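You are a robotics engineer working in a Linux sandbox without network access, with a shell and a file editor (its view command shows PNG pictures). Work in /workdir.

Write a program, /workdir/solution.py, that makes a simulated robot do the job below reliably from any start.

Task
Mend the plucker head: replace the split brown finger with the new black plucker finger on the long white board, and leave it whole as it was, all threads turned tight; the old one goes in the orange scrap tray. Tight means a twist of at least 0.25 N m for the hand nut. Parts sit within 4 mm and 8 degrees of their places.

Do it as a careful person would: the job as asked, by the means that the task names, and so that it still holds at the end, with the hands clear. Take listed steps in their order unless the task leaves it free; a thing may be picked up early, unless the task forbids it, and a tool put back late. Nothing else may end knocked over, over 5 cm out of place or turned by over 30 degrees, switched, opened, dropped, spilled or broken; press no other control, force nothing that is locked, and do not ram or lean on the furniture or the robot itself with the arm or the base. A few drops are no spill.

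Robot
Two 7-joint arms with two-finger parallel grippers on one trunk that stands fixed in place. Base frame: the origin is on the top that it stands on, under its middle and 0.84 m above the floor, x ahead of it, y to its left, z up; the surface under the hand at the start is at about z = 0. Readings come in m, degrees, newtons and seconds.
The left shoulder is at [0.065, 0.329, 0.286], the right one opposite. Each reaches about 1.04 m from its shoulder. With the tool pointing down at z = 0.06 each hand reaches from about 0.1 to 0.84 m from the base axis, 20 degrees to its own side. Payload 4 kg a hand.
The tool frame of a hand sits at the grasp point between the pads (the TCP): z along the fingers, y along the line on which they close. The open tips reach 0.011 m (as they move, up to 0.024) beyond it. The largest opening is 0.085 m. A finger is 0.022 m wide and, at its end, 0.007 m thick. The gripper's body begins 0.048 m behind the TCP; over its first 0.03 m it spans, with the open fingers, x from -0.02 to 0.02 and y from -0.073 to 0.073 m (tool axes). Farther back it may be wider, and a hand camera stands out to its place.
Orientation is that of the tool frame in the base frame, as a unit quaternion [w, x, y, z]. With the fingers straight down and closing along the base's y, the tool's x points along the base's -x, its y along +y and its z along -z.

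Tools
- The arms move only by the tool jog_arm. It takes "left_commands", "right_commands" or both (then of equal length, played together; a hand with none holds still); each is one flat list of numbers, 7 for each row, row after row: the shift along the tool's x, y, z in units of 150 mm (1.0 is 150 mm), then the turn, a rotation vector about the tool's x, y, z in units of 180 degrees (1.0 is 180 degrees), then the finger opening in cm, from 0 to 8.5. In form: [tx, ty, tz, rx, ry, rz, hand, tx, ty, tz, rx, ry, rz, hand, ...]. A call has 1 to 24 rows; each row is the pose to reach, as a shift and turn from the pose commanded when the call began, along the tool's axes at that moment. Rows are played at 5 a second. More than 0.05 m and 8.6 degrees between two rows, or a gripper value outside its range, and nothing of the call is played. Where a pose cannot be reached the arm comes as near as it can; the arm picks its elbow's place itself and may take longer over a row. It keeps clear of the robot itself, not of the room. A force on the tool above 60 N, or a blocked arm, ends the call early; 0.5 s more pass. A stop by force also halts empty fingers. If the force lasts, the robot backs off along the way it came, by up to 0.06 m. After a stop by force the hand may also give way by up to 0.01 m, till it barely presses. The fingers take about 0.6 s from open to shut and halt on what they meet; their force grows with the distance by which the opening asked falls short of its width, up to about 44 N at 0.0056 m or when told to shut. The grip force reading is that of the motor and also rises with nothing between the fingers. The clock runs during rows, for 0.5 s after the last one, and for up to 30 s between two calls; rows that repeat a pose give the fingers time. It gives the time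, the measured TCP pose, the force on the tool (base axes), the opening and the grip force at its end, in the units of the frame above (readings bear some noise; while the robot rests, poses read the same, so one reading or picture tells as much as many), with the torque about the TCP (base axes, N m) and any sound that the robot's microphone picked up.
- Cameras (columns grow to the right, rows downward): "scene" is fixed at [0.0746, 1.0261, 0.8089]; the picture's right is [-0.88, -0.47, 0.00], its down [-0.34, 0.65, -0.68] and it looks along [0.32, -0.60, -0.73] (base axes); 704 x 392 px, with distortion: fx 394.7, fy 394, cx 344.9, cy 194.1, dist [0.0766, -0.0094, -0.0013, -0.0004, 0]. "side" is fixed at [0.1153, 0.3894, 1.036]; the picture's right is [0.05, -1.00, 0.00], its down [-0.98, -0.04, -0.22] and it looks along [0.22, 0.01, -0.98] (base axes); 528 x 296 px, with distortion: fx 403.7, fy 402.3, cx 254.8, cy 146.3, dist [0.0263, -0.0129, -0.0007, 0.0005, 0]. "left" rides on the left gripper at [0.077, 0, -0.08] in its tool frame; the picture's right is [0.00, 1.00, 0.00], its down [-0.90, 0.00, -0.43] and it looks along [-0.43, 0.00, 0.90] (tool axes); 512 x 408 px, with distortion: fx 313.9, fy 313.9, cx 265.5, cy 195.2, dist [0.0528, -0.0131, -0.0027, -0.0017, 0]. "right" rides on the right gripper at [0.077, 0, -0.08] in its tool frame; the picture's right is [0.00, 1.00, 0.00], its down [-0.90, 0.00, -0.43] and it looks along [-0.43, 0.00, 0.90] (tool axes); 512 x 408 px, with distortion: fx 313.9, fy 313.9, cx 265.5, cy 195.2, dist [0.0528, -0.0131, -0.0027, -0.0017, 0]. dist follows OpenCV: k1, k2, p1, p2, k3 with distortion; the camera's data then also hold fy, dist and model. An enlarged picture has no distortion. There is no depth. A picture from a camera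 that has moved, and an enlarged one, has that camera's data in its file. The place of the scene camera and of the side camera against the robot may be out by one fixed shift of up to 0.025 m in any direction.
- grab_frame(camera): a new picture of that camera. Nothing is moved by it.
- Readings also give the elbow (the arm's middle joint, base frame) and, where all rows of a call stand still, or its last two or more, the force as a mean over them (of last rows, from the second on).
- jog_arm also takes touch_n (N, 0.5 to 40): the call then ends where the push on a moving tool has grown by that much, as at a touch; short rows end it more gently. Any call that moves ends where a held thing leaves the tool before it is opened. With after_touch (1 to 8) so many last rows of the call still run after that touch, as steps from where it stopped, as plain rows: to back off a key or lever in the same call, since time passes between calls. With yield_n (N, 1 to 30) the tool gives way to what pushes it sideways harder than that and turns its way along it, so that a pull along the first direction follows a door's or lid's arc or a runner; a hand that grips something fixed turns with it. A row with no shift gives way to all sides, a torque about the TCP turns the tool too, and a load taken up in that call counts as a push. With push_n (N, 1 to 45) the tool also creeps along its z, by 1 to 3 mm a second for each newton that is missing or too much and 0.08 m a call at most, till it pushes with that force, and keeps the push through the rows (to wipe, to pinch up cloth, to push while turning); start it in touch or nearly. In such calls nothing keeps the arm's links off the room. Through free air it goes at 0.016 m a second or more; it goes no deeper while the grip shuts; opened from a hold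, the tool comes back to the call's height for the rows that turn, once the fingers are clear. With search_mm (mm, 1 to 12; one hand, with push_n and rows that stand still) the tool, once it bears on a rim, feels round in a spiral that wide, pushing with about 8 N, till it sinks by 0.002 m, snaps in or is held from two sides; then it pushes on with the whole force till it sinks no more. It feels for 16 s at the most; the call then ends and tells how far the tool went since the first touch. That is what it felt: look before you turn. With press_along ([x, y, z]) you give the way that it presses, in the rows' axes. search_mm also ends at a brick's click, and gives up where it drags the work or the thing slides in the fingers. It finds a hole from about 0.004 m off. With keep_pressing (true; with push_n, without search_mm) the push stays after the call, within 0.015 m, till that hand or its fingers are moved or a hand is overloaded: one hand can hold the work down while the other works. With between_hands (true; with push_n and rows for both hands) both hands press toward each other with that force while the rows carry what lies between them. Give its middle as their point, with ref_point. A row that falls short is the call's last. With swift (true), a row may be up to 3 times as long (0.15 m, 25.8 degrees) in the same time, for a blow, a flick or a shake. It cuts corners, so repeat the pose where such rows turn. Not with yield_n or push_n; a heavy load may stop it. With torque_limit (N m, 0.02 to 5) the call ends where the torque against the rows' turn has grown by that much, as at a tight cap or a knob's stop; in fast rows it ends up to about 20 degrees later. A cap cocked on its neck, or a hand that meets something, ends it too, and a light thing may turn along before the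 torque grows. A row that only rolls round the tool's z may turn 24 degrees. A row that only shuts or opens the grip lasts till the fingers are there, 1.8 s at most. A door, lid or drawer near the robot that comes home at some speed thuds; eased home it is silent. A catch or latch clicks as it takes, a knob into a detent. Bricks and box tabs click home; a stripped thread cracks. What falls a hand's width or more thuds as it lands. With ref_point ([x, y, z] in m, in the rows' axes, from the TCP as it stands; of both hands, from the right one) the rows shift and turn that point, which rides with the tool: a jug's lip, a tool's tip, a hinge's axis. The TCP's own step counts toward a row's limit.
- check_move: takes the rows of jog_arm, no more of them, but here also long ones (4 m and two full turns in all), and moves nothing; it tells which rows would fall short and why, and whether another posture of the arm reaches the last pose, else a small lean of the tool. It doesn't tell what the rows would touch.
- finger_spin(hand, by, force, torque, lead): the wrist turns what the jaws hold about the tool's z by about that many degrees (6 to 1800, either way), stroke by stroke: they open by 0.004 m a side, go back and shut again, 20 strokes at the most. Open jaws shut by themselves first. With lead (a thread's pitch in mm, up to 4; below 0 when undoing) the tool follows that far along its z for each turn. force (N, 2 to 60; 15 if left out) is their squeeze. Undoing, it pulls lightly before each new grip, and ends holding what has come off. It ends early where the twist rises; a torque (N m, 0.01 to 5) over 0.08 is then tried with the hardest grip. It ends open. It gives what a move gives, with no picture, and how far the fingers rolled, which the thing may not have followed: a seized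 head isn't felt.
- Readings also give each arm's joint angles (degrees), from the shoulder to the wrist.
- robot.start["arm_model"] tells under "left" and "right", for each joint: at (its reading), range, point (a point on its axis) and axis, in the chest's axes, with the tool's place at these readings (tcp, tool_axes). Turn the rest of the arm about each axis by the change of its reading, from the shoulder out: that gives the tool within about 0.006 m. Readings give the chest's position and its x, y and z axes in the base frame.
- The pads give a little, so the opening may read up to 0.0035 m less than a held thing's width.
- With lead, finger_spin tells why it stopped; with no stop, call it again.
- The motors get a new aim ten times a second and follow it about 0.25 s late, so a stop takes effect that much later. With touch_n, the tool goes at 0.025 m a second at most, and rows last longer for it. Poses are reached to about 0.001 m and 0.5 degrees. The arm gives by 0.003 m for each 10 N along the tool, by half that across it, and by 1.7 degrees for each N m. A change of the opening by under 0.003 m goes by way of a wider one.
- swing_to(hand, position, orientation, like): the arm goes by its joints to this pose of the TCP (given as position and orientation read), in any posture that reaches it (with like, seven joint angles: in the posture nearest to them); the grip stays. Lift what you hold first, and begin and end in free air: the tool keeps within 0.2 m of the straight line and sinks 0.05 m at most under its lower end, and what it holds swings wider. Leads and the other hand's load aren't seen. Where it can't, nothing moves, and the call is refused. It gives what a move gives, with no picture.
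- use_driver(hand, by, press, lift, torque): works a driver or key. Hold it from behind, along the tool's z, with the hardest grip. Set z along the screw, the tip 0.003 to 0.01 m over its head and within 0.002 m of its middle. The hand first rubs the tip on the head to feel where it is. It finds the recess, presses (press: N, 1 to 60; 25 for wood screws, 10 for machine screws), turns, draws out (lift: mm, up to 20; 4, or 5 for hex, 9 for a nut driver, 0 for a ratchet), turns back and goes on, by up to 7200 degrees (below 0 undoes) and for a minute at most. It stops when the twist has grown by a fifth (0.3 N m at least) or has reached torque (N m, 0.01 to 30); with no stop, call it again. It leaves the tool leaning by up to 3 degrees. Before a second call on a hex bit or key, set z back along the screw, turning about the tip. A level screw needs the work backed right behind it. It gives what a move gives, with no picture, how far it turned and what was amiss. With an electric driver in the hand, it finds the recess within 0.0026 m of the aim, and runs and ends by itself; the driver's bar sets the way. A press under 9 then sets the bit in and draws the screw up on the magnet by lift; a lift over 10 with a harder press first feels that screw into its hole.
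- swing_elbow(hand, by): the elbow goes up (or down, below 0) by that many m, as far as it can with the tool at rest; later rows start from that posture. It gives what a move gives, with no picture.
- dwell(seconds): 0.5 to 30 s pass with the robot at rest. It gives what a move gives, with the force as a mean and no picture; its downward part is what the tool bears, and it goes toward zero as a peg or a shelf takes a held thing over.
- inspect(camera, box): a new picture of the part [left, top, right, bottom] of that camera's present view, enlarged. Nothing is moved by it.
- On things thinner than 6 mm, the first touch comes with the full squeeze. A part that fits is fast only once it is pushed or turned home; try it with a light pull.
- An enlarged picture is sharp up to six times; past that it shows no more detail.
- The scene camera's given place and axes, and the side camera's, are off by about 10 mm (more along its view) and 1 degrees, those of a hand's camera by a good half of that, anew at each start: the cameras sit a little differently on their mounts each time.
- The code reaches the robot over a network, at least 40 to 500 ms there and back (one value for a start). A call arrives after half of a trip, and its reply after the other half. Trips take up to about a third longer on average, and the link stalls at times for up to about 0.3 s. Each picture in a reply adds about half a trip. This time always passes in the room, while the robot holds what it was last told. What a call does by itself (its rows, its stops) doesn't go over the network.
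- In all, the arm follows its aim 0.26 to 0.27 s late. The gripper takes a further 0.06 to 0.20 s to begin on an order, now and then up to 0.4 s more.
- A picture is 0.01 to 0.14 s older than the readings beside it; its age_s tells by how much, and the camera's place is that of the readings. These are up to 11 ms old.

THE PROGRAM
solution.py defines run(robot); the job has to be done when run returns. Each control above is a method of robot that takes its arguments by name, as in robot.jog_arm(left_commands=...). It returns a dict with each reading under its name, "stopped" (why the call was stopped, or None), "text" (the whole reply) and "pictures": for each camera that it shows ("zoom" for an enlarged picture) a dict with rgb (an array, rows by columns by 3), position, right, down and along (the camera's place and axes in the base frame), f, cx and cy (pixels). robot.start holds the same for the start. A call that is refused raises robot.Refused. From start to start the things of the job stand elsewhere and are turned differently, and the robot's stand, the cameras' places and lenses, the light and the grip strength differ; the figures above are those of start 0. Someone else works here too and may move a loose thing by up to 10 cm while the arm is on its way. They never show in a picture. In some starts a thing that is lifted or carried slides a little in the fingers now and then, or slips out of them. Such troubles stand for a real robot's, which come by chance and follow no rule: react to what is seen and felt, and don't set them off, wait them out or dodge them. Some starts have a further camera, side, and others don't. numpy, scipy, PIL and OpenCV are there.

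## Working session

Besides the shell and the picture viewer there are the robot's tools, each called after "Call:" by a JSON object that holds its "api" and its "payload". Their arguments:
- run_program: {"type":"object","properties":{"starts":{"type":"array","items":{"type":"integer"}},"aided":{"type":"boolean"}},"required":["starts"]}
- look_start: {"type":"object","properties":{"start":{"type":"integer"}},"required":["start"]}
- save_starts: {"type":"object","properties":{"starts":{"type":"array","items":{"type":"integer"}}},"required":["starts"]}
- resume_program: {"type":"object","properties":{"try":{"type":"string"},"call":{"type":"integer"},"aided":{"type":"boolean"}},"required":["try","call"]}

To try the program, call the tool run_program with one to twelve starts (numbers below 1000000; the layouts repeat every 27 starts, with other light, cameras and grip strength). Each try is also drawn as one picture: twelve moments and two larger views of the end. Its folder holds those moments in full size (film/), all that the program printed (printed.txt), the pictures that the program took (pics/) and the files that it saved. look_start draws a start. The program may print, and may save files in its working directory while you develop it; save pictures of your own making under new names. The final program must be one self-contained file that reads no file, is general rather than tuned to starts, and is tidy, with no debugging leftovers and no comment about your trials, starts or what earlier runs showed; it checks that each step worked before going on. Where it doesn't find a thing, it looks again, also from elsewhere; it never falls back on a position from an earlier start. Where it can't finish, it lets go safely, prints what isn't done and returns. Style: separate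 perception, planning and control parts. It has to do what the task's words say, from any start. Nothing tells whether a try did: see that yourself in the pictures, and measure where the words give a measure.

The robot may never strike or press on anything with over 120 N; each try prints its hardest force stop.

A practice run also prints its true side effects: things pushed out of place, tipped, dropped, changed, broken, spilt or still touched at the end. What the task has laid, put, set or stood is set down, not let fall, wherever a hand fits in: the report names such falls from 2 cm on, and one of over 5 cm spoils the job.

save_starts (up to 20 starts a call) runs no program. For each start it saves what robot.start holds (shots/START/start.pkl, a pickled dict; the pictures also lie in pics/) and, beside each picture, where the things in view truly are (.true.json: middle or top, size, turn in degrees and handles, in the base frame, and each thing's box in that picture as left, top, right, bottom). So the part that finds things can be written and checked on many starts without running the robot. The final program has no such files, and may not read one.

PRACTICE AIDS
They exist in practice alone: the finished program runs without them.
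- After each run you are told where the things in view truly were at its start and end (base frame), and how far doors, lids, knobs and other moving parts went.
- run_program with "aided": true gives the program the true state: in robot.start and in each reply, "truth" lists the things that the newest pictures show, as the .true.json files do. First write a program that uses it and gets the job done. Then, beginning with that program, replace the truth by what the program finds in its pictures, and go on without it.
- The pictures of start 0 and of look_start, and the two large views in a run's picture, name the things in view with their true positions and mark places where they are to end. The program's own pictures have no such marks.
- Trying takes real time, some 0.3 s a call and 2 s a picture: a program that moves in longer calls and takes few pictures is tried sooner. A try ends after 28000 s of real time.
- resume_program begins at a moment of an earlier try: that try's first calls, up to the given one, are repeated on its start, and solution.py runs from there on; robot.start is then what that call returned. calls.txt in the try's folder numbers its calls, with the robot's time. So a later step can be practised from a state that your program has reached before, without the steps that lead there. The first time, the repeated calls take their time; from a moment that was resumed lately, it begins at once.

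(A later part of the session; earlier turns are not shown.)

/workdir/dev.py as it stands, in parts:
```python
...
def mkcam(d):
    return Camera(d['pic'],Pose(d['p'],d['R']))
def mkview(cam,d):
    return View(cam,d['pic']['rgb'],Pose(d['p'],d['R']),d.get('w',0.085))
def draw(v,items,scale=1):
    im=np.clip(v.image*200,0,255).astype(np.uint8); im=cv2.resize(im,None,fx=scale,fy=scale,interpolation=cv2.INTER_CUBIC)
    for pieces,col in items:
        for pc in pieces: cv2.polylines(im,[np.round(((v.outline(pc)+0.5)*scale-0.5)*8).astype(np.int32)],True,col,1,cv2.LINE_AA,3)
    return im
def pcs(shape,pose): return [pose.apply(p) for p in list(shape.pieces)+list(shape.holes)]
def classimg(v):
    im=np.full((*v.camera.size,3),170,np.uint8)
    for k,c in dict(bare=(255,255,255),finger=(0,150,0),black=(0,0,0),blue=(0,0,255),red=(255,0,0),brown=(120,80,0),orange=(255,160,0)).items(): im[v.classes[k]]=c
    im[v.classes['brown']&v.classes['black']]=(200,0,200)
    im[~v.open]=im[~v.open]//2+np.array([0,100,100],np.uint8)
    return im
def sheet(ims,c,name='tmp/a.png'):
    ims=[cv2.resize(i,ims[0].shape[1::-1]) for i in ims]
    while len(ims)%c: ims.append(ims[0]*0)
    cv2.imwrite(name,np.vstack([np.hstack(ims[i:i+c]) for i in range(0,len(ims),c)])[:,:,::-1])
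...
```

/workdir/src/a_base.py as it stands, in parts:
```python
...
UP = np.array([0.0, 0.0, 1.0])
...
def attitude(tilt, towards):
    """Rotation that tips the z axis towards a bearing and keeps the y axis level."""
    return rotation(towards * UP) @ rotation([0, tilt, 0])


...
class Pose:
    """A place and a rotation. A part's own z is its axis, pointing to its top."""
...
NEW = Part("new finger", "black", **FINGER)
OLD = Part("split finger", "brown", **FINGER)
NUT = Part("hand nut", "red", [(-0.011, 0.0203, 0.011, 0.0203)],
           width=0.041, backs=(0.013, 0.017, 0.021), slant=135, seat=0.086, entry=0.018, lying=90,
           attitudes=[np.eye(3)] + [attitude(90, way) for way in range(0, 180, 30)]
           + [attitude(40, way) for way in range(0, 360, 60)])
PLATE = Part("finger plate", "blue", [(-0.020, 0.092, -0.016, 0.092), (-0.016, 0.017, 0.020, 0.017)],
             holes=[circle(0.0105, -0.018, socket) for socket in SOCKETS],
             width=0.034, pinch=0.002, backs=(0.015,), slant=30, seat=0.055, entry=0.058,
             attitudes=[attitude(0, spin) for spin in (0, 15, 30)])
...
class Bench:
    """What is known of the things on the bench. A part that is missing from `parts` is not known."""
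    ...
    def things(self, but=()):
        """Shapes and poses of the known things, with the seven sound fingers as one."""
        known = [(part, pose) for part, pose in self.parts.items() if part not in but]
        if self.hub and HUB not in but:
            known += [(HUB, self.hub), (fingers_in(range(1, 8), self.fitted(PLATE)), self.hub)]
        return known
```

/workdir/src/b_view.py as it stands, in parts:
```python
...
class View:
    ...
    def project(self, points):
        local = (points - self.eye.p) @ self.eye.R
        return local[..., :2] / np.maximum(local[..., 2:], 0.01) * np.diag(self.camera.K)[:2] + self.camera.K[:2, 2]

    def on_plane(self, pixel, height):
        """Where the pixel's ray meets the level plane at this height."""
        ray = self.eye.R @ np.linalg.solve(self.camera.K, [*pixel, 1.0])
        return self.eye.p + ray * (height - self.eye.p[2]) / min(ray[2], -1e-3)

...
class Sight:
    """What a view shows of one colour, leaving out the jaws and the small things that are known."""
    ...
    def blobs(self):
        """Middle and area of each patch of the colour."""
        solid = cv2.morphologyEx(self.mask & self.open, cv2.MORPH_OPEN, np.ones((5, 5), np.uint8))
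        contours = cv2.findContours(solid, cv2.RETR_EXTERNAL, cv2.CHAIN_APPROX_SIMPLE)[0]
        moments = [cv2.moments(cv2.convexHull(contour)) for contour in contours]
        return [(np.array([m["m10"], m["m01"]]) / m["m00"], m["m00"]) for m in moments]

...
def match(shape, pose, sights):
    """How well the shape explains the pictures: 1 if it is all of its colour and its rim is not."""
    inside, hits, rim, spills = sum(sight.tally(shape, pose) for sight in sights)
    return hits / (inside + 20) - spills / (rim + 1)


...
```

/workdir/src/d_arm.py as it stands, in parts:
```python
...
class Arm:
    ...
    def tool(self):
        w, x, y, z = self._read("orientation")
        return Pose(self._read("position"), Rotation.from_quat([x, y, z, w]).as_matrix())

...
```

Call:
{"api": "run_program", "payload": {"starts": [0,1,7,11,19,25], "aided": true}}

```text
start 0: the program ran to its end; ended at 147 s after 99 calls; force stops 0; side effects: none; picture: runs/015_start0/film.png
truly, at the start (base frame, m): black plucker finger middle [0.396, 0.267, 0.064], turned -90.0 degrees; black plucker finger middle [0.433, 0.304, 0.064], turned -90.0 degrees; black plucker finger middle [0.433, 0.356, 0.064], turned -90.0 degrees; black plucker finger middle [0.396, 0.393, 0.064], turned -90.0 degrees; black plucker finger middle [0.344, 0.393, 0.064], turned -90.0 degrees; black plucker finger middle [0.299, 0.186, 0.049], turned -97.0 degrees; black plucker finger middle [0.307, 0.304, 0.064], turned -90.0 degrees; black plucker finger middle [0.344, 0.267, 0.064], turned -90.0 degrees; finger plate middle [0.37, 0.33, 0.069], turned -90.0 degrees; hand nut middle [0.37, 0.33, 0.1], turned -90.0 degrees; split brown finger middle [0.307, 0.356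, 0.064], turned -90.0 degrees; plucker scrap top [0.34, 0.77, 0.018], turned -90.0 degrees; spice jar middle [0.58, 0.37, 0.54], turned -90.0 degrees; spray bottle trigger middle [0.613, 0.07, 0.225], turned to -0.0 degrees (shut 0.0, open 20.0); measuring jug middle [0.51, -0.07, 0.073], turned -90.0 degrees; plucker hub middle [0.37, 0.33, 0.061], turned -90.0 degrees
truly, at the end (base frame, m): black plucker finger middle [0.396, 0.267, 0.064], turned -90.0 degrees; black plucker finger middle [0.433, 0.304, 0.064], turned -90.0 degrees; black plucker finger middle [0.433, 0.356, 0.064], turned -90.0 degrees; black plucker finger middle [0.396, 0.393, 0.064], turned -90.0 degrees; black plucker finger middle [0.344, 0.393, 0.064], turned -90.0 degrees; black plucker finger middle [0.299, 0.186, 0.049], turned -97.0 degrees; black plucker finger middle [0.307, 0.304, 0.064], turned -90.0 degrees; black plucker finger middle [0.344, 0.267, 0.064], turned -90.0 degrees; finger plate middle [0.37, 0.33, 0.069], turned -90.0 degrees; hand nut middle [0.37, 0.33, 0.1], turned -90.0 degrees; split brown finger middle [0.307, 0.356, 0.064], turned -90.0 degrees; plucker scrap top [0.34, 0.77, 0.018], turned -90.0 degrees; plucker hub middle [0.37, 0.33, 0.061], turned -90.0 degrees; long white board middle [0.33, 0.47, 0.014], turned -90.0 degrees; plucker head leaflet middle [0.606, 0.407, 0.133], turned -91.0 degrees; steel pan middle [0.32, -0.27, 0.05], turned -90.0 degrees
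truly, parts that move: spray bottle trigger turns from 0 (shut) to 20 (open) degrees: -0 at the start, -0 to -0 on the way, -0 at the end
Putting the finger plate aside.
Setback: there is no way to take hold of the finger plate.
Putting the finger plate aside.
Setback: there is no way to take hold of the finger plate.
Putting the finger plate aside.
Setback: there is no way to take hold of the finger plate.
Putting the finger plate aside.
Setback: there is no way to take hold of the finger plate.
ENOUGH

start 1: the program ran to its end; ended at 169 s after 121 calls; force stops 0; side effects: none; picture: runs/015_start1/film.png
truly, at the start (base frame, m): black plucker finger middle [0.396, 0.267, 0.064], turned -90.0 degrees; black plucker finger middle [0.433, 0.304, 0.064], turned -90.0 degrees; black plucker finger middle [0.433, 0.356, 0.064], turned -90.0 degrees; black plucker finger middle [0.396, 0.393, 0.064], turned -90.0 degrees; black plucker finger middle [0.344, 0.393, 0.064], turned -90.0 degrees; black plucker finger middle [0.477, 0.182, 0.049], turned 72.0 degrees; black plucker finger middle [0.307, 0.304, 0.064], turned -90.0 degrees; black plucker finger middle [0.344, 0.267, 0.064], turned -90.0 degrees; finger plate middle [0.37, 0.33, 0.069], turned -90.0 degrees; hand nut middle [0.37, 0.33, 0.1], turned -90.0 degrees; split brown finger middle [0.307, 0.356, 0.064], turned -90.0 degrees; plucker scrap top [0.34, 0.77, 0.018], turned -90.0 degrees; spray bottle trigger middle [0.613, 0.07, 0.225], turned to -0.0 degrees (shut 0.0, open 20.0); food box middle [0.58, 0.0, 0.52], turned -90.0 degrees; measuring jug middle [0.51, -0.07, 0.073], turned -90.0 degrees; lid middle [0.58, 0.0, 0.549], turned -90.0 degrees
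truly, at the end (base frame, m): black plucker finger middle [0.396, 0.267, 0.064], turned -90.0 degrees; black plucker finger middle [0.433, 0.304, 0.064], turned -90.0 degrees; black plucker finger middle [0.433, 0.356, 0.064], turned -90.0 degrees; black plucker finger middle [0.396, 0.393, 0.064], turned -90.0 degrees; black plucker finger middle [0.344, 0.393, 0.064], turned -90.0 degrees; black plucker finger middle [0.477, 0.182, 0.049], turned 72.0 degrees; black plucker finger middle [0.307, 0.304, 0.064], turned -90.0 degrees; black plucker finger middle [0.344, 0.267, 0.064], turned -90.0 degrees; finger plate middle [0.37, 0.33, 0.069], turned -90.0 degrees; hand nut middle [0.37, 0.33, 0.1], turned -90.0 degrees; split brown finger middle [0.307, 0.356, 0.064], turned -90.0 degrees; plucker scrap top [0.34, 0.77, 0.018], turned -90.0 degrees; plucker hub middle [0.37, 0.33, 0.061], turned -90.0 degrees; steel pan middle [0.32, -0.27, 0.05], turned -90.0 degrees; tomato middle [0.27, -0.18, 0.029], turned 0.0 degrees; long white board middle [0.33, 0.47, 0.014], turned -90.0 degrees
truly, parts that move: spray bottle trigger turns from 0 (shut) to 20 (open) degrees: -0 at the start, -0 to -0 on the way, -0 at the end
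Setback: the arm fell short.
Setback: the arm fell short.
Setback: the arm fell short.
Setback: the arm fell short.
ENOUGH

start 7: the program ran to its end; ended at 139 s after 99 calls; force stops 0; side effects: none; picture: runs/015_start7/film.png
truly, at the start (base frame, m): black plucker finger middle [0.396, 0.267, 0.064], turned -90.0 degrees; black plucker finger middle [0.433, 0.304, 0.064], turned -90.0 degrees; black plucker finger middle [0.433, 0.356, 0.064], turned -90.0 degrees; black plucker finger middle [0.396, 0.393, 0.064], turned -90.0 degrees; black plucker finger middle [0.344, 0.393, 0.064], turned -90.0 degrees; black plucker finger middle [0.229, 0.341, 0.049], turned -92.0 degrees; black plucker finger middle [0.307, 0.304, 0.064], turned -90.0 degrees; black plucker finger middle [0.344, 0.267, 0.064], turned -90.0 degrees; finger plate middle [0.37, 0.33, 0.069], turned -90.0 degrees; hand nut middle [0.37, 0.33, 0.1], turned -90.0 degrees; split brown finger middle [0.307, 0.356, 0.064], turned -90.0 degrees; plucker scrap top [0.34, 0.77, 0.018], turned -90.0 degrees; spice jar middle [0.58, 0.37, 0.54], turned -90.0 degrees; measuring jug middle [0.51, -0.07, 0.073], turned -90.0 degrees; spice jar middle [0.58, 0.27, 0.54], turned -90.0 degrees; spray bottle middle [0.65, 0.07, 0.135], turned 0.0 degrees
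truly, at the end (base frame, m): black plucker finger middle [0.396, 0.267, 0.064], turned -90.0 degrees; black plucker finger middle [0.433, 0.304, 0.064], turned -90.0 degrees; black plucker finger middle [0.433, 0.356, 0.064], turned -90.0 degrees; black plucker finger middle [0.396, 0.393, 0.064], turned -90.0 degrees; black plucker finger middle [0.344, 0.393, 0.064], turned -90.0 degrees; black plucker finger middle [0.229, 0.341, 0.049], turned -92.0 degrees; black plucker finger middle [0.307, 0.304, 0.064], turned -90.0 degrees; black plucker finger middle [0.344, 0.267, 0.064], turned -90.0 degrees; finger plate middle [0.37, 0.33, 0.069], turned -90.0 degrees; hand nut middle [0.37, 0.33, 0.1], turned -90.0 degrees; split brown finger middle [0.307, 0.356, 0.064], turned -90.0 degrees; plucker scrap top [0.34, 0.77, 0.018], turned -90.0 degrees; plucker hub middle [0.37, 0.33, 0.061], turned -90.0 degrees; long white board middle [0.33, 0.47, 0.014], turned -90.0 degrees; plucker head leaflet middle [0.605, 0.42, 0.133], turned -90.0 degrees; steel pan middle [0.32, -0.27, 0.05], turned -90.0 degrees
Putting the finger plate aside.
Setback: there is no way to take hold of the finger plate.
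Putting the finger plate aside.
Setback: there is no way to take hold of the finger plate.
Putting the finger plate aside.
Setback: there is no way to take hold of the finger plate.
Putting the finger plate aside.
Setback: there is no way to take hold of the finger plate.
ENOUGH

start 11: the program ran to its end; ended at 161 s after 99 calls; force stops 0; side effects: none; picture: runs/015_start11/film.png
truly, at the start (base frame, m): black plucker finger middle [0.396, 0.267, 0.064], turned -90.0 degrees; black plucker finger middle [0.433, 0.304, 0.064], turned -90.0 degrees; black plucker finger middle [0.433, 0.356, 0.064], turned -90.0 degrees; black plucker finger middle [0.396, 0.393, 0.064], turned -90.0 degrees; black plucker finger middle [0.344, 0.393, 0.064], turned -90.0 degrees; black plucker finger middle [0.537, 0.167, 0.01], turned -99.0 degrees; black plucker finger middle [0.307, 0.304, 0.064], turned -90.0 degrees; black plucker finger middle [0.344, 0.267, 0.064], turned -90.0 degrees; finger plate middle [0.37, 0.33, 0.069], turned -90.0 degrees; hand nut middle [0.37, 0.33, 0.1], turned -90.0 degrees; split brown finger middle [0.307, 0.356, 0.064], turned -90.0 degrees; plucker scrap top [0.34, 0.77, 0.018], turned -90.0 degrees; measuring jug middle [0.51, -0.07, 0.073], turned -90.0 degrees; food box middle [0.58, 0.0, 0.52], turned -90.0 degrees; spice jar middle [0.58, 0.37, 0.54], turned -90.0 degrees; lid middle [0.58, 0.0, 0.549], turned -90.0 degrees
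truly, at the end (base frame, m): black plucker finger middle [0.396, 0.267, 0.064], turned -90.0 degrees; black plucker finger middle [0.433, 0.304, 0.064], turned -90.0 degrees; black plucker finger middle [0.433, 0.356, 0.064], turned -90.0 degrees; black plucker finger middle [0.396, 0.393, 0.064], turned -90.0 degrees; black plucker finger middle [0.344, 0.393, 0.064], turned -90.0 degrees; black plucker finger middle [0.537, 0.167, 0.01], turned -99.0 degrees; black plucker finger middle [0.307, 0.304, 0.064], turned -90.0 degrees; black plucker finger middle [0.344, 0.267, 0.064], turned -90.0 degrees; finger plate middle [0.37, 0.33, 0.069], turned -90.0 degrees; hand nut middle [0.37, 0.33, 0.1], turned -90.0 degrees; split brown finger middle [0.307, 0.356, 0.064], turned -90.0 degrees; plucker scrap top [0.34, 0.77, 0.018], turned -90.0 degrees; plucker hub middle [0.37, 0.33, 0.061], turned -90.0 degrees; long white board middle [0.33, 0.47, 0.014], turned -90.0 degrees; plucker head leaflet middle [0.603, 0.434, 0.133], turned -90.0 degrees; steel pan middle [0.32, -0.27, 0.05], turned -90.0 degrees
Putting the finger plate aside.
Setback: there is no way to take hold of the finger plate.
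Putting the finger plate aside.
Setback: there is no way to take hold of the finger plate.
Putting the finger plate aside.
Setback: there is no way to take hold of the finger plate.
Putting the finger plate aside.
Setback: there is no way to take hold of the finger plate.
ENOUGH

start 19: the program ran to its end; ended at 180 s after 121 calls; force stops 0; side effects: none; picture: runs/015_start19/film.png
truly, at the start (base frame, m): black plucker finger middle [0.396, 0.267, 0.064], turned -90.0 degrees; black plucker finger middle [0.433, 0.304, 0.064], turned -90.0 degrees; black plucker finger middle [0.433, 0.356, 0.064], turned -90.0 degrees; black plucker finger middle [0.396, 0.393, 0.064], turned -90.0 degrees; black plucker finger middle [0.344, 0.393, 0.064], turned -90.0 degrees; black plucker finger middle [0.417, 0.468, 0.049], turned -129.0 degrees; black plucker finger middle [0.307, 0.304, 0.064], turned -90.0 degrees; black plucker finger middle [0.344, 0.267, 0.064], turned -90.0 degrees; finger plate middle [0.37, 0.33, 0.069], turned -90.0 degrees; hand nut middle [0.37, 0.33, 0.1], turned -90.0 degrees; split brown finger middle [0.307, 0.356, 0.064], turned -90.0 degrees; plucker scrap top [0.34, 0.77, 0.018], turned -90.0 degrees; spray bottle trigger middle [0.613, 0.07, 0.225], turned to -0.0 degrees (shut 0.0, open 20.0); measuring jug middle [0.51, -0.07, 0.073], turned -90.0 degrees; lid middle [0.66, -0.1, 0.228], turned -90.0 degrees; dish rack middle [0.568, 0.74, 0.553], turned -90.0 degrees
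truly, at the end (base frame, m): black plucker finger middle [0.396, 0.267, 0.064], turned -90.0 degrees; black plucker finger middle [0.433, 0.304, 0.064], turned -90.0 degrees; black plucker finger middle [0.433, 0.356, 0.064], turned -90.0 degrees; black plucker finger middle [0.396, 0.393, 0.064], turned -90.0 degrees; black plucker finger middle [0.344, 0.393, 0.064], turned -90.0 degrees; black plucker finger middle [0.417, 0.468, 0.049], turned -129.0 degrees; black plucker finger middle [0.307, 0.304, 0.064], turned -90.0 degrees; black plucker finger middle [0.344, 0.267, 0.064], turned -90.0 degrees; finger plate middle [0.37, 0.33, 0.069], turned -90.0 degrees; hand nut middle [0.37, 0.33, 0.1], turned -90.0 degrees; split brown finger middle [0.307, 0.356, 0.064], turned -90.0 degrees; plucker scrap top [0.34, 0.77, 0.018], turned -90.0 degrees; plucker hub middle [0.37, 0.33, 0.061], turned -90.0 degrees; long white board middle [0.33, 0.47, 0.014], turned -90.0 degrees; steel pan middle [0.32, -0.27, 0.05], turned -90.0 degrees; tomato middle [0.27, -0.18, 0.029], turned 0.0 degrees
truly, parts that move: spray bottle trigger turns from 0 (shut) to 20 (open) degrees: -0 at the start, -0 to -0 on the way, -0 at the end
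Setback: the arm fell short.
Setback: the arm fell short.
Setback: the arm fell short.
Setback: the arm fell short.
ENOUGH

start 25: the program ran to its end; ended at 177 s after 121 calls; force stops 0; side effects: none; picture: runs/015_start25/film.png
truly, at the start (base frame, m): black plucker finger middle [0.396, 0.267, 0.064], turned -90.0 degrees; black plucker finger middle [0.433, 0.304, 0.064], turned -90.0 degrees; black plucker finger middle [0.433, 0.356, 0.064], turned -90.0 degrees; black plucker finger middle [0.396, 0.393, 0.064], turned -90.0 degrees; black plucker finger middle [0.344, 0.393, 0.064], turned -90.0 degrees; black plucker finger middle [0.219, 0.318, 0.049], turned -135.0 degrees; black plucker finger middle [0.307, 0.304, 0.064], turned -90.0 degrees; black plucker finger middle [0.344, 0.267, 0.064], turned -90.0 degrees; finger plate middle [0.37, 0.33, 0.069], turned -90.0 degrees; hand nut middle [0.37, 0.33, 0.1], turned -90.0 degrees; split brown finger middle [0.307, 0.356, 0.064], turned -90.0 degrees; plucker scrap top [0.34, 0.77, 0.018], turned -90.0 degrees; spray bottle trigger middle [0.613, 0.07, 0.225], turned to -0.0 degrees (shut 0.0, open 20.0); food box middle [0.58, 0.0, 0.52], turned -90.0 degrees; measuring jug middle [0.51, -0.07, 0.073], turned -90.0 degrees; lid middle [0.58, 0.0, 0.549], turned -90.0 degrees
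truly, at the end (base frame, m): black plucker finger middle [0.396, 0.267, 0.064], turned -90.0 degrees; black plucker finger middle [0.433, 0.304, 0.064], turned -90.0 degrees; black plucker finger middle [0.433, 0.356, 0.064], turned -90.0 degrees; black plucker finger middle [0.396, 0.393, 0.064], turned -90.0 degrees; black plucker finger middle [0.344, 0.393, 0.064], turned -90.0 degrees; black plucker finger middle [0.219, 0.318, 0.049], turned -135.0 degrees; black plucker finger middle [0.307, 0.304, 0.064], turned -90.0 degrees; black plucker finger middle [0.344, 0.267, 0.064], turned -90.0 degrees; finger plate middle [0.37, 0.33, 0.069], turned -90.0 degrees; hand nut middle [0.37, 0.33, 0.1], turned -90.0 degrees; split brown finger middle [0.307, 0.356, 0.064], turned -90.0 degrees; plucker scrap top [0.34, 0.77, 0.018], turned -90.0 degrees; steel pan middle [0.32, -0.27, 0.05], turned -90.0 degrees; plucker hub middle [0.37, 0.33, 0.061], turned -90.0 degrees; tomato middle [0.27, -0.18, 0.029], turned 0.0 degrees; long white board middle [0.33, 0.47, 0.014], turned -90.0 degrees
truly, parts that move: spray bottle trigger turns from 0 (shut) to 20 (open) degrees: -0 at the start, -0 to -0 on the way, -0 at the end
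Setback: the arm fell short.
Setback: the arm fell short.
Setback: the arm fell short.
Setback: the arm fell short.
ENOUGH
```

```bash
cd /workdir; head -64 runs/015_start0/log.txt | cut -c1-210; echo; head -45 runs/015_start1/log.txt | cut -c1-210 | tail -28
```

```text
 #1 jog_arm 9  t 2.6 [ 299.4 -219.9  341.6    0.1    0.  -180. ] w 0.0854 F [-0.5, 0.7, 0.4] J [ 39  -7  13 106   2  80 153] 
 > take_stock None
  > find_head
   > go_home
    #2 jog_arm 1  t 3.5 [ 373.6  395.1  370.2    0.    -0.1 -180. ] w 0.0852 F [0.1, 0.2, -0.5] J [ 98 -32  70  96  30  95 153] 
    #3 jog_arm 2  t 4.6 [ 313.6  394.3  370.6    0.    -0.3 -179.9] w 0.0852 F [-0.1, -0.4, -0.5] J [ 85 -34  56 103  28  97 149] 
    #4 swing_to   t 13.0 [366.  328.6 263.1  -0.3 -21.8  -0.2] w 0.0852 F [0.1, 0.1, 0.5] J [  2 -12   2 130   0  40   0] 
   #5 jog_arm 6  t 15.0 [317.3 133.2 254.6  -5.3 -23.4 -13.3] w 0.0852 F [0.1, 0.5, -0.1] J [  7  -8 -38 128  13  39 -41] 
   #6 LOOK 0
   #7 jog_arm 6  t 17.2 [315.  330.2 257.5  -0.1 -24.   -0.1] w 0.0852 F [0.5, 0.4, 0.1] J [  6 -22   4 137   3  40  -4] 
   #8 LOOK 1
   #9 jog_arm 6  t 19.5 [317.1 523.8 255.3   5.6 -23.4  13.6] w 0.0852 F [1.3, 0.2, 0.5] J [  7 -14  48 130  -1  38  29] 
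   #10 LOOK 2
   #11 jog_arm 6  t 22.2 [320.2 725.9 256.9   8.6 -22.6  21.3] w 0.0852 F [0.4, -0.8, -1.1] J [-19  23  68 107 -50  62  85] 
   #12 LOOK 3
   = find_whole_head [v0, v1, v2 ..4] 0.0140 -> [373.  335.1  14. ] (0.1s)
   #13 jog_arm 15  t 26.8 [360.2 294.5 216.8  12.3   2.5 -78.8] w 0.0852 F [0.6, -0.1, -0.9] J [ 54  12  44 116   4  60  66] 
   #14 LOOK 4
   #15 jog_arm 7  t 29.3 [346.9 355.6 223.9  -9.6 -11.7 -38.8] w 0.0852 F [-0.5, 0.0, -0.7] J [ 42  -7  57 130  -8  46  59] 
   #16 LOOK 5
   #17 jog_arm 7  t 31.9 [373.  334.6 224.3  -0.3  -0.    1. ] w 0.0852 F [0.1, 0.1, -0.1] J [ 46   8  54 117  -8  58  11] 
   #18 LOOK 6
   #19 jog_arm 7  t 34.4 [349.2 312.4 222.   10.1 -11.2  40.7] w 0.0852 F [0.2, -0.3, 0.0] J [ 53  -3  34 129  20  48 -72] 
   #20 LOOK 7
   #21 jog_arm 7  t 36.8 [341.8 375.3 221.1 -11.8   1.6  81.2] w 0.0852 F [-0.5, 0.0, 0.1] J [ 31  10  60 119 -20  65 -42] 
   #22 LOOK 8
   = calibrate [v0, v1, v2 ..9] [373.  335.1  14. ] -> [370.3 329.9  14.5] (0.9s)
   = find_hub [v4, v5, v6 ..5] <[370.3 329.9  14.5] t0.0>0 s0> -> <[369.8 329.9  11.8] t0.0>0 s-22> (1.7s)
     TRUE [([0.37, 0.33, 0.061], 0, -90.0)]
   = read_sockets [v4, v5, v6 ..5] <[369.8 329.9  11.8] t0.0>0 s-22> -> [[767.4 762.7 736.    0.7   0.8   0.7   0.7   0.7], [0.  0.  0.  0.  0.7 0.  0.  0. ]] (0.1s)
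   = find_tray [v0, v1, v2 ..4] -> <[341.4 770.4  11.8] t0.0>0 s90> (0.0s)
  > check_head
   > go_home
    #23 jog_arm 1  t 40.6 [341.1 375.7 229.5 -11.8   1.7  81.2] w 0.0852 F [-0.3, 0.4, -0.5] J [ 32   9  60 118 -19  66 -44] 
    #24 jog_arm 2  t 41.7 [302.  375.5 229.2 -11.9   1.6  81.1] w 0.0852 F [-0.2, -0.7, 0.0] J [ 34   0  60 124 -12  63 -50] 
    #25 swing_to   t 45.3 [366.1 328.3 262.4  -0.1 -21.9  -0. ] w 0.0852 F [0.4, -0.8, 0.9] J [  0 -12   0 130   0  40   0] 
   #26 jog_arm 3  t 46.8 [355.2 271.1 211.1   0.1  -8.    0.2] w 0.0852 F [-0.7, -0.1, -0.4] J [  4   1  -9 126   3  45 -15] 
   #27 LOOK 9
   #28 jog_arm 4  t 48.6 [356.  397.8 211.   -0.1  -8.1   0.3] w 0.0852 F [0.2, -0.4, 0.2] J [-10   1   5 126  -3  45  17] 
   #29 LOOK 10
   = find_hub [v9, v10] <[369.8 329.9  11.8] t0.0>0 s158> True -> <[369.6 330.1  12.3] t0.0>0 s158> (0.1s)
     TRUE [([0.37, 0.33, 0.061], 0, -90.0)]
   = find_part finger plate [v9, v10] <[369.6 330.1  67.3] t0.0>0 s158> -> [<[369.6 330.9  70.1] t0.0>0 s160>] (0.2s)
     TRUE [([0.37, 0.33, 0.069], 0, -90.0)] match [np.float64(0.95)]
   = find_part hand nut [v9, v10] <[369.6 330.1  98.3] t0.0>0 s158> -> [<[368.  330.3 103.2] t17.3>-27 s-27>] (0.1s)
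     TRUE [([0.37, 0.33, 0.1], 0, -90.0)] match [np.float64(0.83)]
   = nut_way_up <[368.  330.3 103.2] t17.3>-27 s-27> [v9, v10] <[369.6 330.1  98.3] t0.0>0 s158> -> <[368.  330.3 103.2] t17.3>-27 s-27> (0.0s)
   = read_sockets [v9, v10] <[369.6 330.1  12.3] t0.0>0 s158> True -> [[823.9 724.3 729.1   0.8   0.8   0.8   0.8   0.7], [681.2   0.    0.    0.    0.    0.    0.    0. ]] (0.0s)
  > locate new finger [v0, v1, v2 ..4]
   = find_part new finger [v0, v1, v2 ..4] -> [<[299.3 186.5  46.9] t0.0>0 s0>, <[119.3 335.   30.3] t48.8>-60 s-60>] (2.3s)
     TRUE [([0.299, 0.186, 0.049], 0, -97.0)] match [np.float64(0.75), np.float64(0.71)]
   #30 jog_arm 8  t 54.7 [256.3 157.9 154.9  -4.1  -6.9 -32. ] w 0.0852 F [0.6, -0.3, 0.3] J [ 19   4 -25 138   7  31 -18] 
   #31 LOOK 11
   #32 jog_arm 3  t 57.1 [308.8 245.1 153.3  -4.   -6.7 -31.2] w 0.0852 F [0.2, -0.3, 0.5] J [ -6   4 -24 137   0  31  14] 
   #33 LOOK 12
   = find_part new finger [v11, v12] <[299.3 186.5  46.9] t0.0>0 s0> -> [<[298.7 186.1  47.8] t0.0>0 s0>] (2.0s)
     TRUE [([0.299, 0.186, 0.049], 0, -97.0)] match [np.float64(0.76)]
 > move_part finger plate aside
  = grasping Posture(stance=array([  0.3,   0.2,   0. finger plate [<[330.  550.   32.3] t0.0>0 s158>, <[290.  540.   32.3] t0.0>0 s158>, <[300.  580.   32.3] t0.0>0 s158> ..5] 60 -> None (0.3s)
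  = grasping Posture(stance=array([  0.3,   0.2,   0. finger plate [] 180 -> None (0.3s)
  SETBACK there is no way to take hold of the finger plate
 > recover
  #34 jog_arm 1  t 60.9 [308.7 245.2 153.3  -3.9  -6.7 -31.1] w 0.0852 F [0.0, 0.7, -0.2] J [ -6   5 -24 137   0  31  14] 
  > go_home

    #13 jog_arm 1  t 19.7 [321.1 727.  255.4   8.8 -22.4  20.9] w 0.0854 F [0.1, -0.4, -0.9] J [-19  24  68 107 -51  62  86] 
    #14 jog_arm 1  t 20.5 [321.1 727.  255.3   8.8 -22.4  20.9] w 0.0854 F [-0.8, 0.6, 0.8] J [-19  24  68 107 -51  62  86] 
    #15 swing_to   t 25.6 [365.6 328.4 263.1   0.  -21.9  -0. ] w 0.0854 F [-0.9, -0.8, -0.5] J [ -1 -12   0 130   0  40   0] 
   #16 jog_arm 8  t 27.8 [437.   62.4 255.3  -5.4 -23.3 -12.7] w 0.0854 F [1.3, 0.1, 0.3] J [ 20  13 -27 109  28  42 -52] 
   #17 LOOK 4
   #18 jog_arm 7  t 30.1 [438.  303.  257.   -0.9 -24.2  -1.8] w 0.0854 F [0.0, 0.6, -0.3] J [ -7  -2 -12 124   1  34  -3] 
   #19 LOOK 5
   #20 jog_arm 7  t 32.3 [437.4 539.1 258.4   4.7 -23.5  10.4] w 0.0854 F [-0.7, 0.3, -0.7] J [-27   6  10 115 -18  38  38] 
   #21 LOOK 6
   #22 jog_arm 7  t 35.3 [440.1 778.  256.2   7.8 -22.8  18.6] w 0.0854 F [-1.3, -0.3, 0.3] J [-48  28  15  86 -29  52  56] 
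   #23 LOOK 7
   #24 jog_arm 8  t 38.4 [182.8 770.5 257.2  10.9 -21.2  27.7] w 0.0854 F [-0.4, -0.4, -0.2] J [-72  15  20 105 -33  55  82] 
   #25 LOOK 8
   #26 jog_arm 7  t 41.4 [178.9 529.3 257.1   8.3 -22.6  19.9] w 0.0854 F [0.9, 0.1, 0.4] J [-70 -18  14 135 -22  53  76] 
   #27 LOOK 9
   #28 jog_arm 7  t 45.3 [175.8 378.3 255.2   1.9 -23.5   4.3] w 0.0854 F [0.7, 0.4, -0.1] J [-20 -46  12 143  -1  61  26] 
   SETBACK the arm fell short
  SETBACK the arm fell short
 > recover
  #29 jog_arm 1  t 46.1 [176.1 378.3 255.4   1.7 -23.5   4.3] w 0.0854 F [0.0, -0.1, 0.0] J [-20 -46  12 143  -1  61  26] 
  > go_home
   #30 jog_arm 1  t 46.9 [176.1 378.3 255.4   1.7 -23.4   4.3] w 0.0854 F [-0.1, 0.1, -0.3] J [-20 -46  12 143  -1  61  26] 
   #31 jog_arm 1  t 47.7 [176.1 378.3 255.4   1.7 -23.4   4.2] w 0.0854 F [-0.1, -0.4, -0.5] J [-20 -46  12 143  -1  61  26] 
   #32 swing_to   t 50.0 [365.9 329.1 262.4   0.  -21.9   0.2] w 0.0854 F [-0.7, -0.6, -0.1] J [ -1 -12  -1 130   0  40   0] 
 > take_stock None
  > find_head
   > go_home
    #33 jog_arm 1  t 50.8 [365.9 329.  262.6   0.  -22.    0.2] w 0.0854 F [0.4, -0.2, -0.3] J [ -1 -12  -1 130   0  40   0] 
```

```bash
cd /workdir; cat >> dev.py <<'E'
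BYNAME={p.name:p for p in (OLD,NEW,NUT,PLATE)}
def load(run):
    out=[]
    with open(glob.glob(f'/workdir/runs/{run}/shots.pkl')[0],'rb') as f:
        while True:
            try: out.append(pickle.load(f))
            except EOFError: return out
def views_of(S,idx,mount_from=None):
    cam=mkcam(S[0]); cam.mount=Pose(*S[max(idx) if mount_from is None else mount_from]['mount'])
    return [mkview(cam,S[i]) for i in idx]
def bench_of(d):
    pp=lambda x: x and Pose(*x)
    return Bench(hub=pp(d['hub']),tray=pp(d['tray']),parts={BYNAME[k]:pp(v) for k,v in d['parts'].items()})
E
cat > show.py <<'E'
exec(open('dev.py').read())
# show.py run i,j,k [run i,j ...] ; flags: -c classes
args=[a for a in sys.argv[1:] if a[0]!='-']; ims=[]
for run,idx in zip(args[::2],args[1::2]):
    S=load(run)
    for i in map(int,idx.split(',')):
        v=views_of(S,[i])[0]; b=bench_of(S[i]); it=[(pcs(s,p),(0,255,0)) for s,p in b.things()] if '-n' not in sys.argv else []
        if S[i]['load'] and '-n' not in sys.argv: it.append((pcs(BYNAME[S[i]['load']],v.tool@Pose(*S[i]['grip'])),(255,255,0)))
        im=draw(v,it); cv2.putText(im,f'{run} {i}',(4,14),0,0.45,(255,0,255),1); ims.append(im)
        if '-c' in sys.argv: ims.append(classimg(v))
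sheet(ims,min(4,len(ims)) if len(ims)!=6 and len(ims)!=9 else 3)
E
python3 show.py -c 015_start1 0,1,2,3 015_start0 9,11
```

```text
(no output)
```

View /workdir/tmp/a.png

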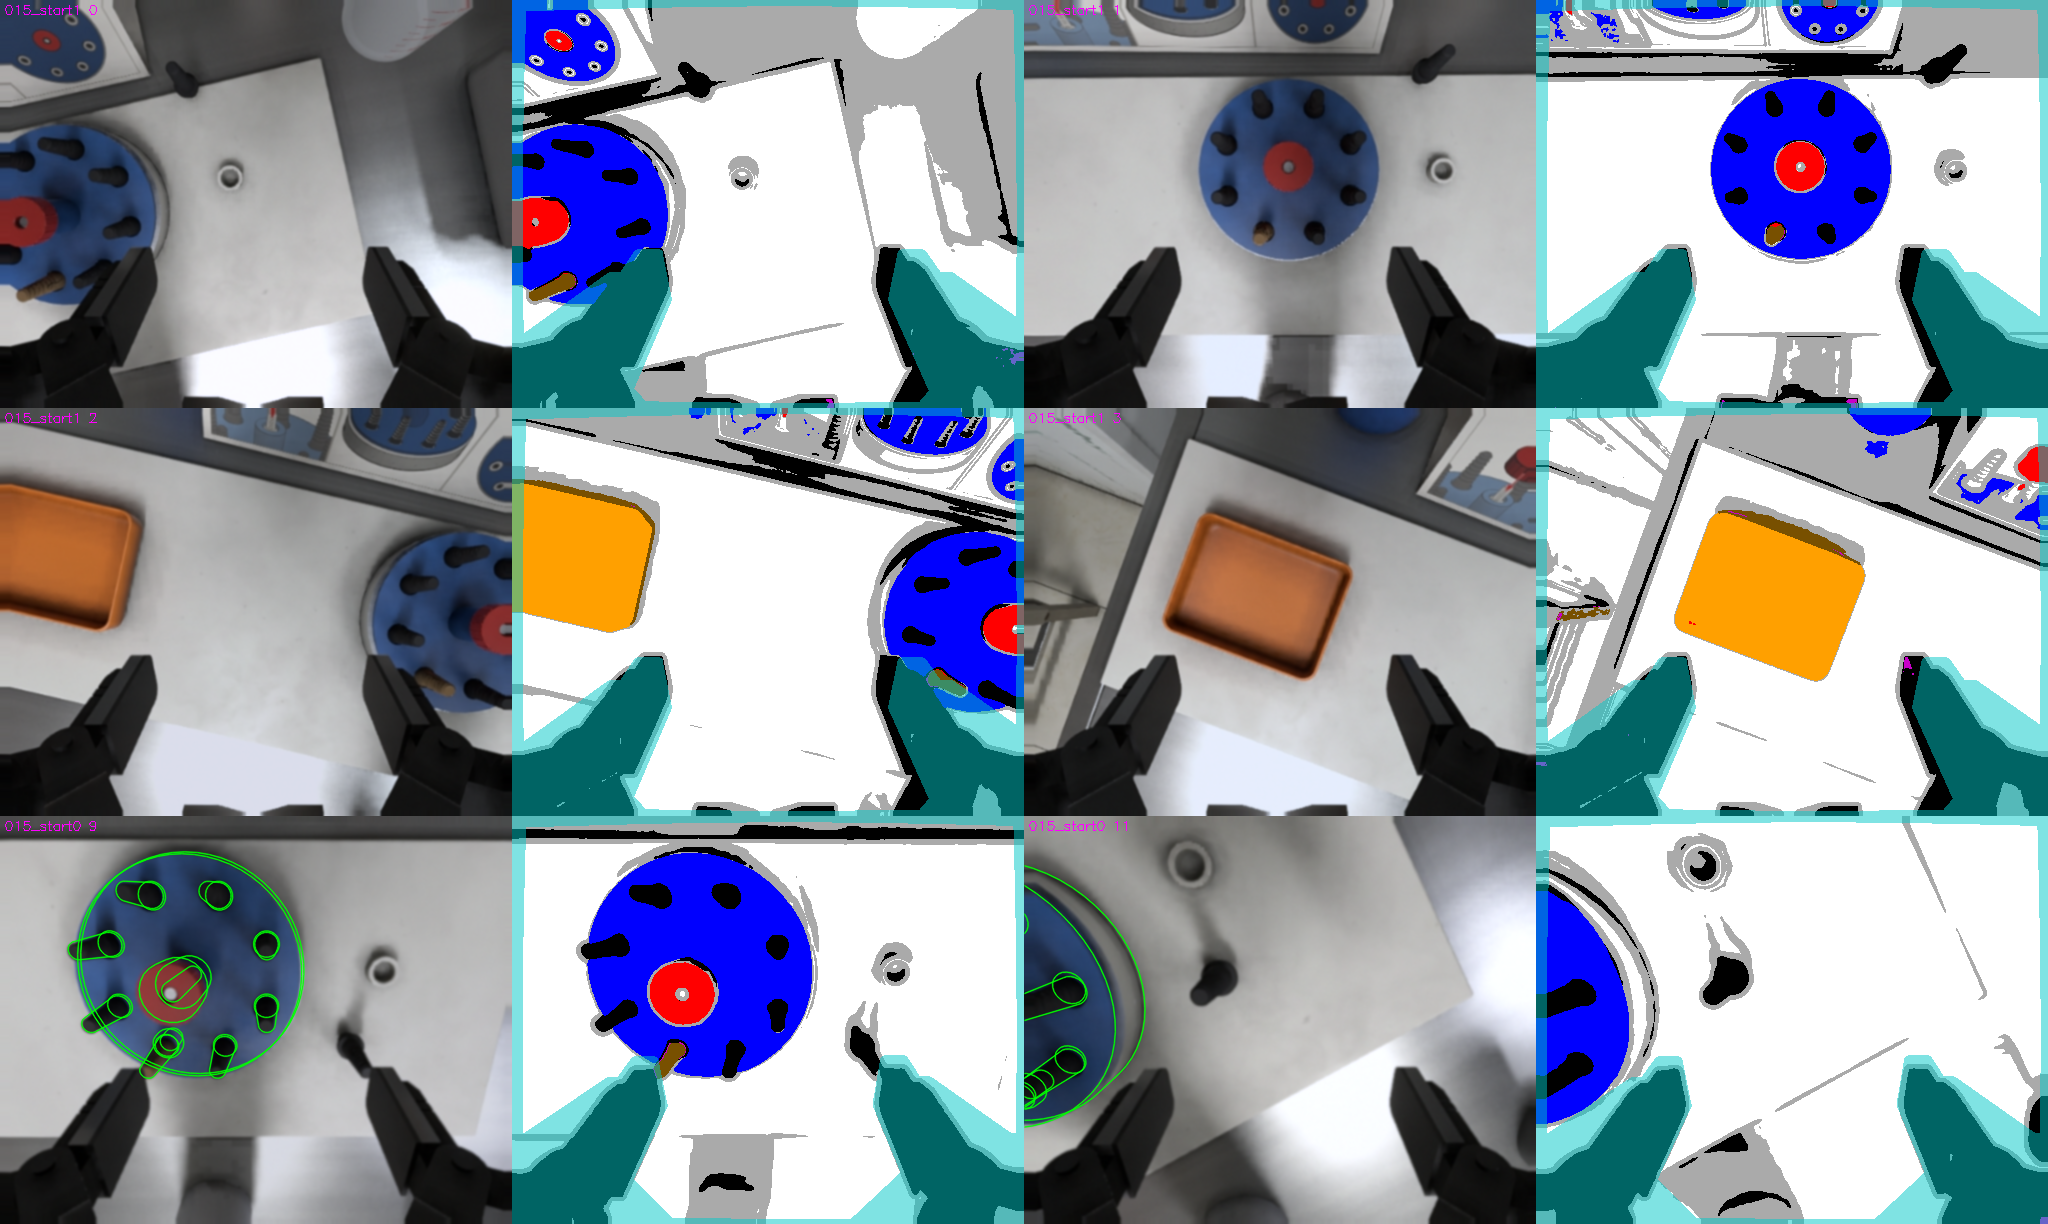

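```bash
cd /workdir; cat > tmp/p3.py <<'E'
exec(open('dev.py').read())
for s in (0,1,7,11,19,25):
    S=load(f'015_start{s}'); V=views_of(S,range(4),0); level=.014
    sights = {part: [Sight(view, part.colour) for view in V] for part in (PLATE, NUT)}
    for k,sight in enumerate(sights[PLATE]):
        for middle,a in sight.blobs():
            if a<3000: continue
            place=np.r_[sight.view.on_plane(middle, level + PLATE.seat - 0.016)[:2], level]
            print(s,k,a,place*1000,[round(match(part, Pose(place + part.seat * UP), sights[part]),2) for part in sights],[round(match(part, Pose(place + part.seat * UP), sights[part][k:k+1]),2) for part in sights])
E
python3 tmp/p3.py
```

```text
0 0 20066.5 [375.78 315.92  14.  ] [np.float64(0.14), np.float64(0.13)] [np.float64(0.26), np.float64(0.35)]
0 0 5937.5 [536.89 279.01  14.  ] [np.float64(0.09), np.float64(-0.08)] [np.float64(0.17), np.float64(-0.08)]
0 1 26196.0 [373.05 335.1   14.  ] [np.float64(0.3), np.float64(0.87)] [np.float64(0.33), np.float64(0.85)]
0 2 18097.5 [378.48 358.48  14.  ] [np.float64(0.18), np.float64(0.04)] [np.float64(0.25), np.float64(0.2)]
0 2 4295.0 [544.46 406.51  14.  ] [np.float64(0.05), np.float64(0.0)] [np.float64(0.15), np.float64(0.0)]
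1 0 20274.5 [375.14 311.76  14.  ] [np.float64(0.16), np.float64(0.16)] [np.float64(0.23), np.float64(0.4)]
1 0 5353.0 [533.08 290.47  14.  ] [np.float64(0.13), np.float64(-0.07)] [np.float64(0.25), np.float64(-0.08)]
1 1 25256.5 [372.42 332.12  14.  ] [np.float64(0.2), np.float64(0.78)] [np.float64(0.3), np.float64(0.83)]
1 2 17518.0 [377.92 357.96  14.  ] [np.float64(0.19), np.float64(0.04)] [np.float64(0.26), np.float64(0.2)]
1 2 3690.5 [541.21 429.24  14.  ] [np.float64(0.08), np.float64(0.0)] [np.float64(0.17), np.float64(0.0)]
7 0 19922.5 [378.03 314.43  14.  ] [np.float64(0.13), np.float64(0.14)] [np.float64(0.27), np.float64(0.19)]
7 0 5613.0 [538.48 284.93  14.  ] [np.float64(0.12), np.float64(-0.03)] [np.float64(0.18), np.float64(-0.03)]
7 1 28672.5 [372.46 328.18  14.  ] [np.float64(0.31), np.float64(0.68)] [np.float64(0.27), np.float64(0.88)]
7 2 17202.5 [374.39 351.51  14.  ] [np.float64(0.16), np.float64(0.05)] [np.float64(0.33), np.float64(0.14)]
7 2 3404.5 [545.32 406.86  14.  ] [np.float64(0.02), np.float64(0.0)] [np.float64(0.17), np.float64(0.0)]
11 0 18721.0 [376.9  318.42  14.  ] [np.float64(0.14), np.float64(0.16)] [np.float64(0.28), np.float64(0.16)]
11 0 5197.0 [536.57 299.06  14.  ] [np.float64(0.11), np.float64(0.05)] [np.float64(0.2), np.float64(0.05)]
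11 1 29455.0 [370.11 330.88  14.  ] [np.float64(0.26), np.float64(0.61)] [np.float64(0.18), np.float64(0.81)]
11 2 17414.0 [374.1  352.37  14.  ] [np.float64(0.15), np.float64(0.09)] [np.float64(0.31), np.float64(0.14)]
11 2 3435.0 [543.41 421.67  14.  ] [np.float64(0.07), np.float64(0.0)] [np.float64(0.17), np.float64(0.0)]
19 0 21600.0 [375.3  314.09  14.  ] [np.float64(0.11), np.float64(0.29)] [np.float64(0.26), np.float64(0.29)]
19 0 5160.5 [538.52 282.49  14.  ] [np.float64(0.11), np.float64(0.04)] [np.float64(0.17), np.float64(0.04)]
19 1 29493.5 [373.75 324.66  14.  ] [np.float64(0.22), np.float64(0.57)] [np.float64(0.1), np.float64(0.76)]
19 2 17032.0 [373.6  347.99  14.  ] [np.float64(0.13), np.float64(0.06)] [np.float64(0.33), np.float64(0.07)]
25 0 19219.0 [377.97 318.57  14.  ] [np.float64(0.13), np.float64(0.14)] [np.float64(0.27), np.float64(0.17)]
25 0 5125.5 [534.21 299.02  14.  ] [np.float64(0.12), np.float64(0.11)] [np.float64(0.25), np.float64(0.11)]
25 1 29714.0 [373.37 333.48  14.  ] [np.float64(0.2), np.float64(0.6)] [np.float64(0.07), np.float64(0.78)]
25 2 17398.5 [379.44 354.33  14.  ] [np.float64(0.14), np.float64(0.06)] [np.float64(0.28), np.float64(0.1)]
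25 2 4062.5 [544.04 422.79  14.  ] [np.float64(0.08), np.float64(0.0)] [np.float64(0.17), np.float64(0.0)]
```

```bash
cd /workdir; cat > tmp/p4.py <<'E'
exec(open('dev.py').read())
ims=[]
def crop(v,c,items,half=48,sc=5):
    u=np.round(v.project(c)).astype(int); x=np.clip(u[0]-half,0,512-2*half); y=np.clip(u[1]-half,0,408-2*half)
    a=draw(v,items,sc)[y*sc:(y+2*half)*sc,x*sc:(x+2*half)*sc]
    b=cv2.resize(classimg(v),None,fx=sc,fy=sc,interpolation=cv2.INTER_NEAREST)[y*sc:(y+2*half)*sc,x*sc:(x+2*half)*sc]
    return [a,b]
for s,idx,part,c in ((0,11,NEW,(.299,.186,.049)),(0,12,NEW,(.299,.186,.049)),(0,9,NUT,(.37,.33,.1)),(7,11,NEW,(.229,.341,.049)),(11,11,NEW,(.537,.167,.01)),(11,12,NEW,(.537,.167,.01))):
    S=load(f'015_start{s}'); v=views_of(S,[idx])[0]
    P=Pose(np.array(c)) if s!=11 else Pose(np.array(c),attitude(98,0))
    ims+=crop(v,P.p,[(pcs(part,P),(0,255,0))],half=48 if s!=11 else 60,sc=5 if s!=11 else 4)
sheet(ims,4)
E
python3 tmp/p4.py; for s in 7 11; do grep -A1 "find_part\|find_hub\|calibrate" runs/015_start$s/log.txt | head -17 | cut -c1-220; done
```

```text
   = calibrate [v0, v1, v2 ..9] [372.5 328.2  14. ] -> [370.3 329.9  15. ] (1.2s)
   = find_hub [v4, v5, v6 ..5] <[370.3 329.9  15. ] t0.0>0 s0> -> <[370.  329.8  12.4] t0.0>0 s23> (1.8s)
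     TRUE [([0.37, 0.33, 0.061], 0, -90.0)]
--
   = find_hub [v9, v10] <[370.  329.8  12.4] t0.0>0 s158> True -> <[369.7 329.7  11.2] t0.0>0 s157> (0.2s)
     TRUE [([0.37, 0.33, 0.061], 0, -90.0)]
   = find_part finger plate [v9, v10] <[369.7 329.7  66.2] t0.0>0 s157> -> [<[371.2 329.3  69.6] t0.0>0 s156>] (0.3s)
     TRUE [([0.37, 0.33, 0.069], 0, -90.0)] match [np.float64(0.96)]
   = find_part hand nut [v9, v10] <[369.7 329.7  97.2] t0.0>0 s157> -> [<[368.  329.6 101.9] t16.6>18 s18>] (0.1s)
     TRUE [([0.37, 0.33, 0.1], 0, -90.0)] match [np.float64(0.86)]
--
   = find_part new finger [v0, v1, v2 ..4] -> [<[229.3 340.9  47.4] t0.0>0 s0>, <[465.  915.3  13.8] t104.4>168 s-12>] (2.6s)
     TRUE [([0.229, 0.341, 0.049], 0, -92.0)] match [np.float64(0.8), np.float64(0.67)]
--
   = find_part new finger [v11, v12] <[229.3 340.9  47.4] t0.0>0 s0> -> [<[228.9 340.5  48.7] t0.0>0 s0>] (0.3s)
     TRUE [([0.229, 0.341, 0.049], 0, -92.0)] match [np.float64(0.83)]
--
   = calibrate [v0, v1, v2 ..9] [370.1 330.9  14. ] -> [370.3 330.   14.4] (1.2s)
   = find_hub [v4, v5, v6 ..5] <[370.3 330.   14.4] t0.0>0 s0> -> <[370.  330.1  11.8] t0.0>0 s22> (1.7s)
     TRUE [([0.37, 0.33, 0.061], 0, -90.0)]
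--
   = find_hub [v9, v10] <[370.  330.1  11.8] t0.0>0 s157> True -> <[369.7 330.   12.2] t0.0>0 s157> (0.2s)
     TRUE [([0.37, 0.33, 0.061], 0, -90.0)]
   = find_part finger plate [v9, v10] <[369.7 330.   67.2] t0.0>0 s157> -> [<[369.4 329.7  70.2] t0.0>0 s156>] (0.2s)
     TRUE [([0.37, 0.33, 0.069], 0, -90.0)] match [np.float64(0.97)]
   = find_part hand nut [v9, v10] <[369.7 330.   98.2] t0.0>0 s157> -> [<[368.1 329.8 103. ] t17.4>26 s26>] (0.1s)
     TRUE [([0.37, 0.33, 0.1], 0, -90.0)] match [np.float64(0.86)]
--
   = find_part new finger [v0, v1, v2 ..4] -> [<[536.9 166.7  14.3] t97.9>-1 s179>, <[462.8 910.8  21. ] t104.3>168 s-12>] (3.8s)
     TRUE [([0.537, 0.167, 0.01], 98, -99.0)] match [np.float64(0.79), np.float64(0.66)]
--
   = find_part new finger [v11, v12] <[536.9 166.7  14.3] t97.9>-1 s179> -> [<[536.9 166.4   9.1] t100.3>-1 s179>] (2.5s)
     TRUE [([0.537, 0.167, 0.01], 98, -99.0)] match [np.float64(0.77)]
--
```

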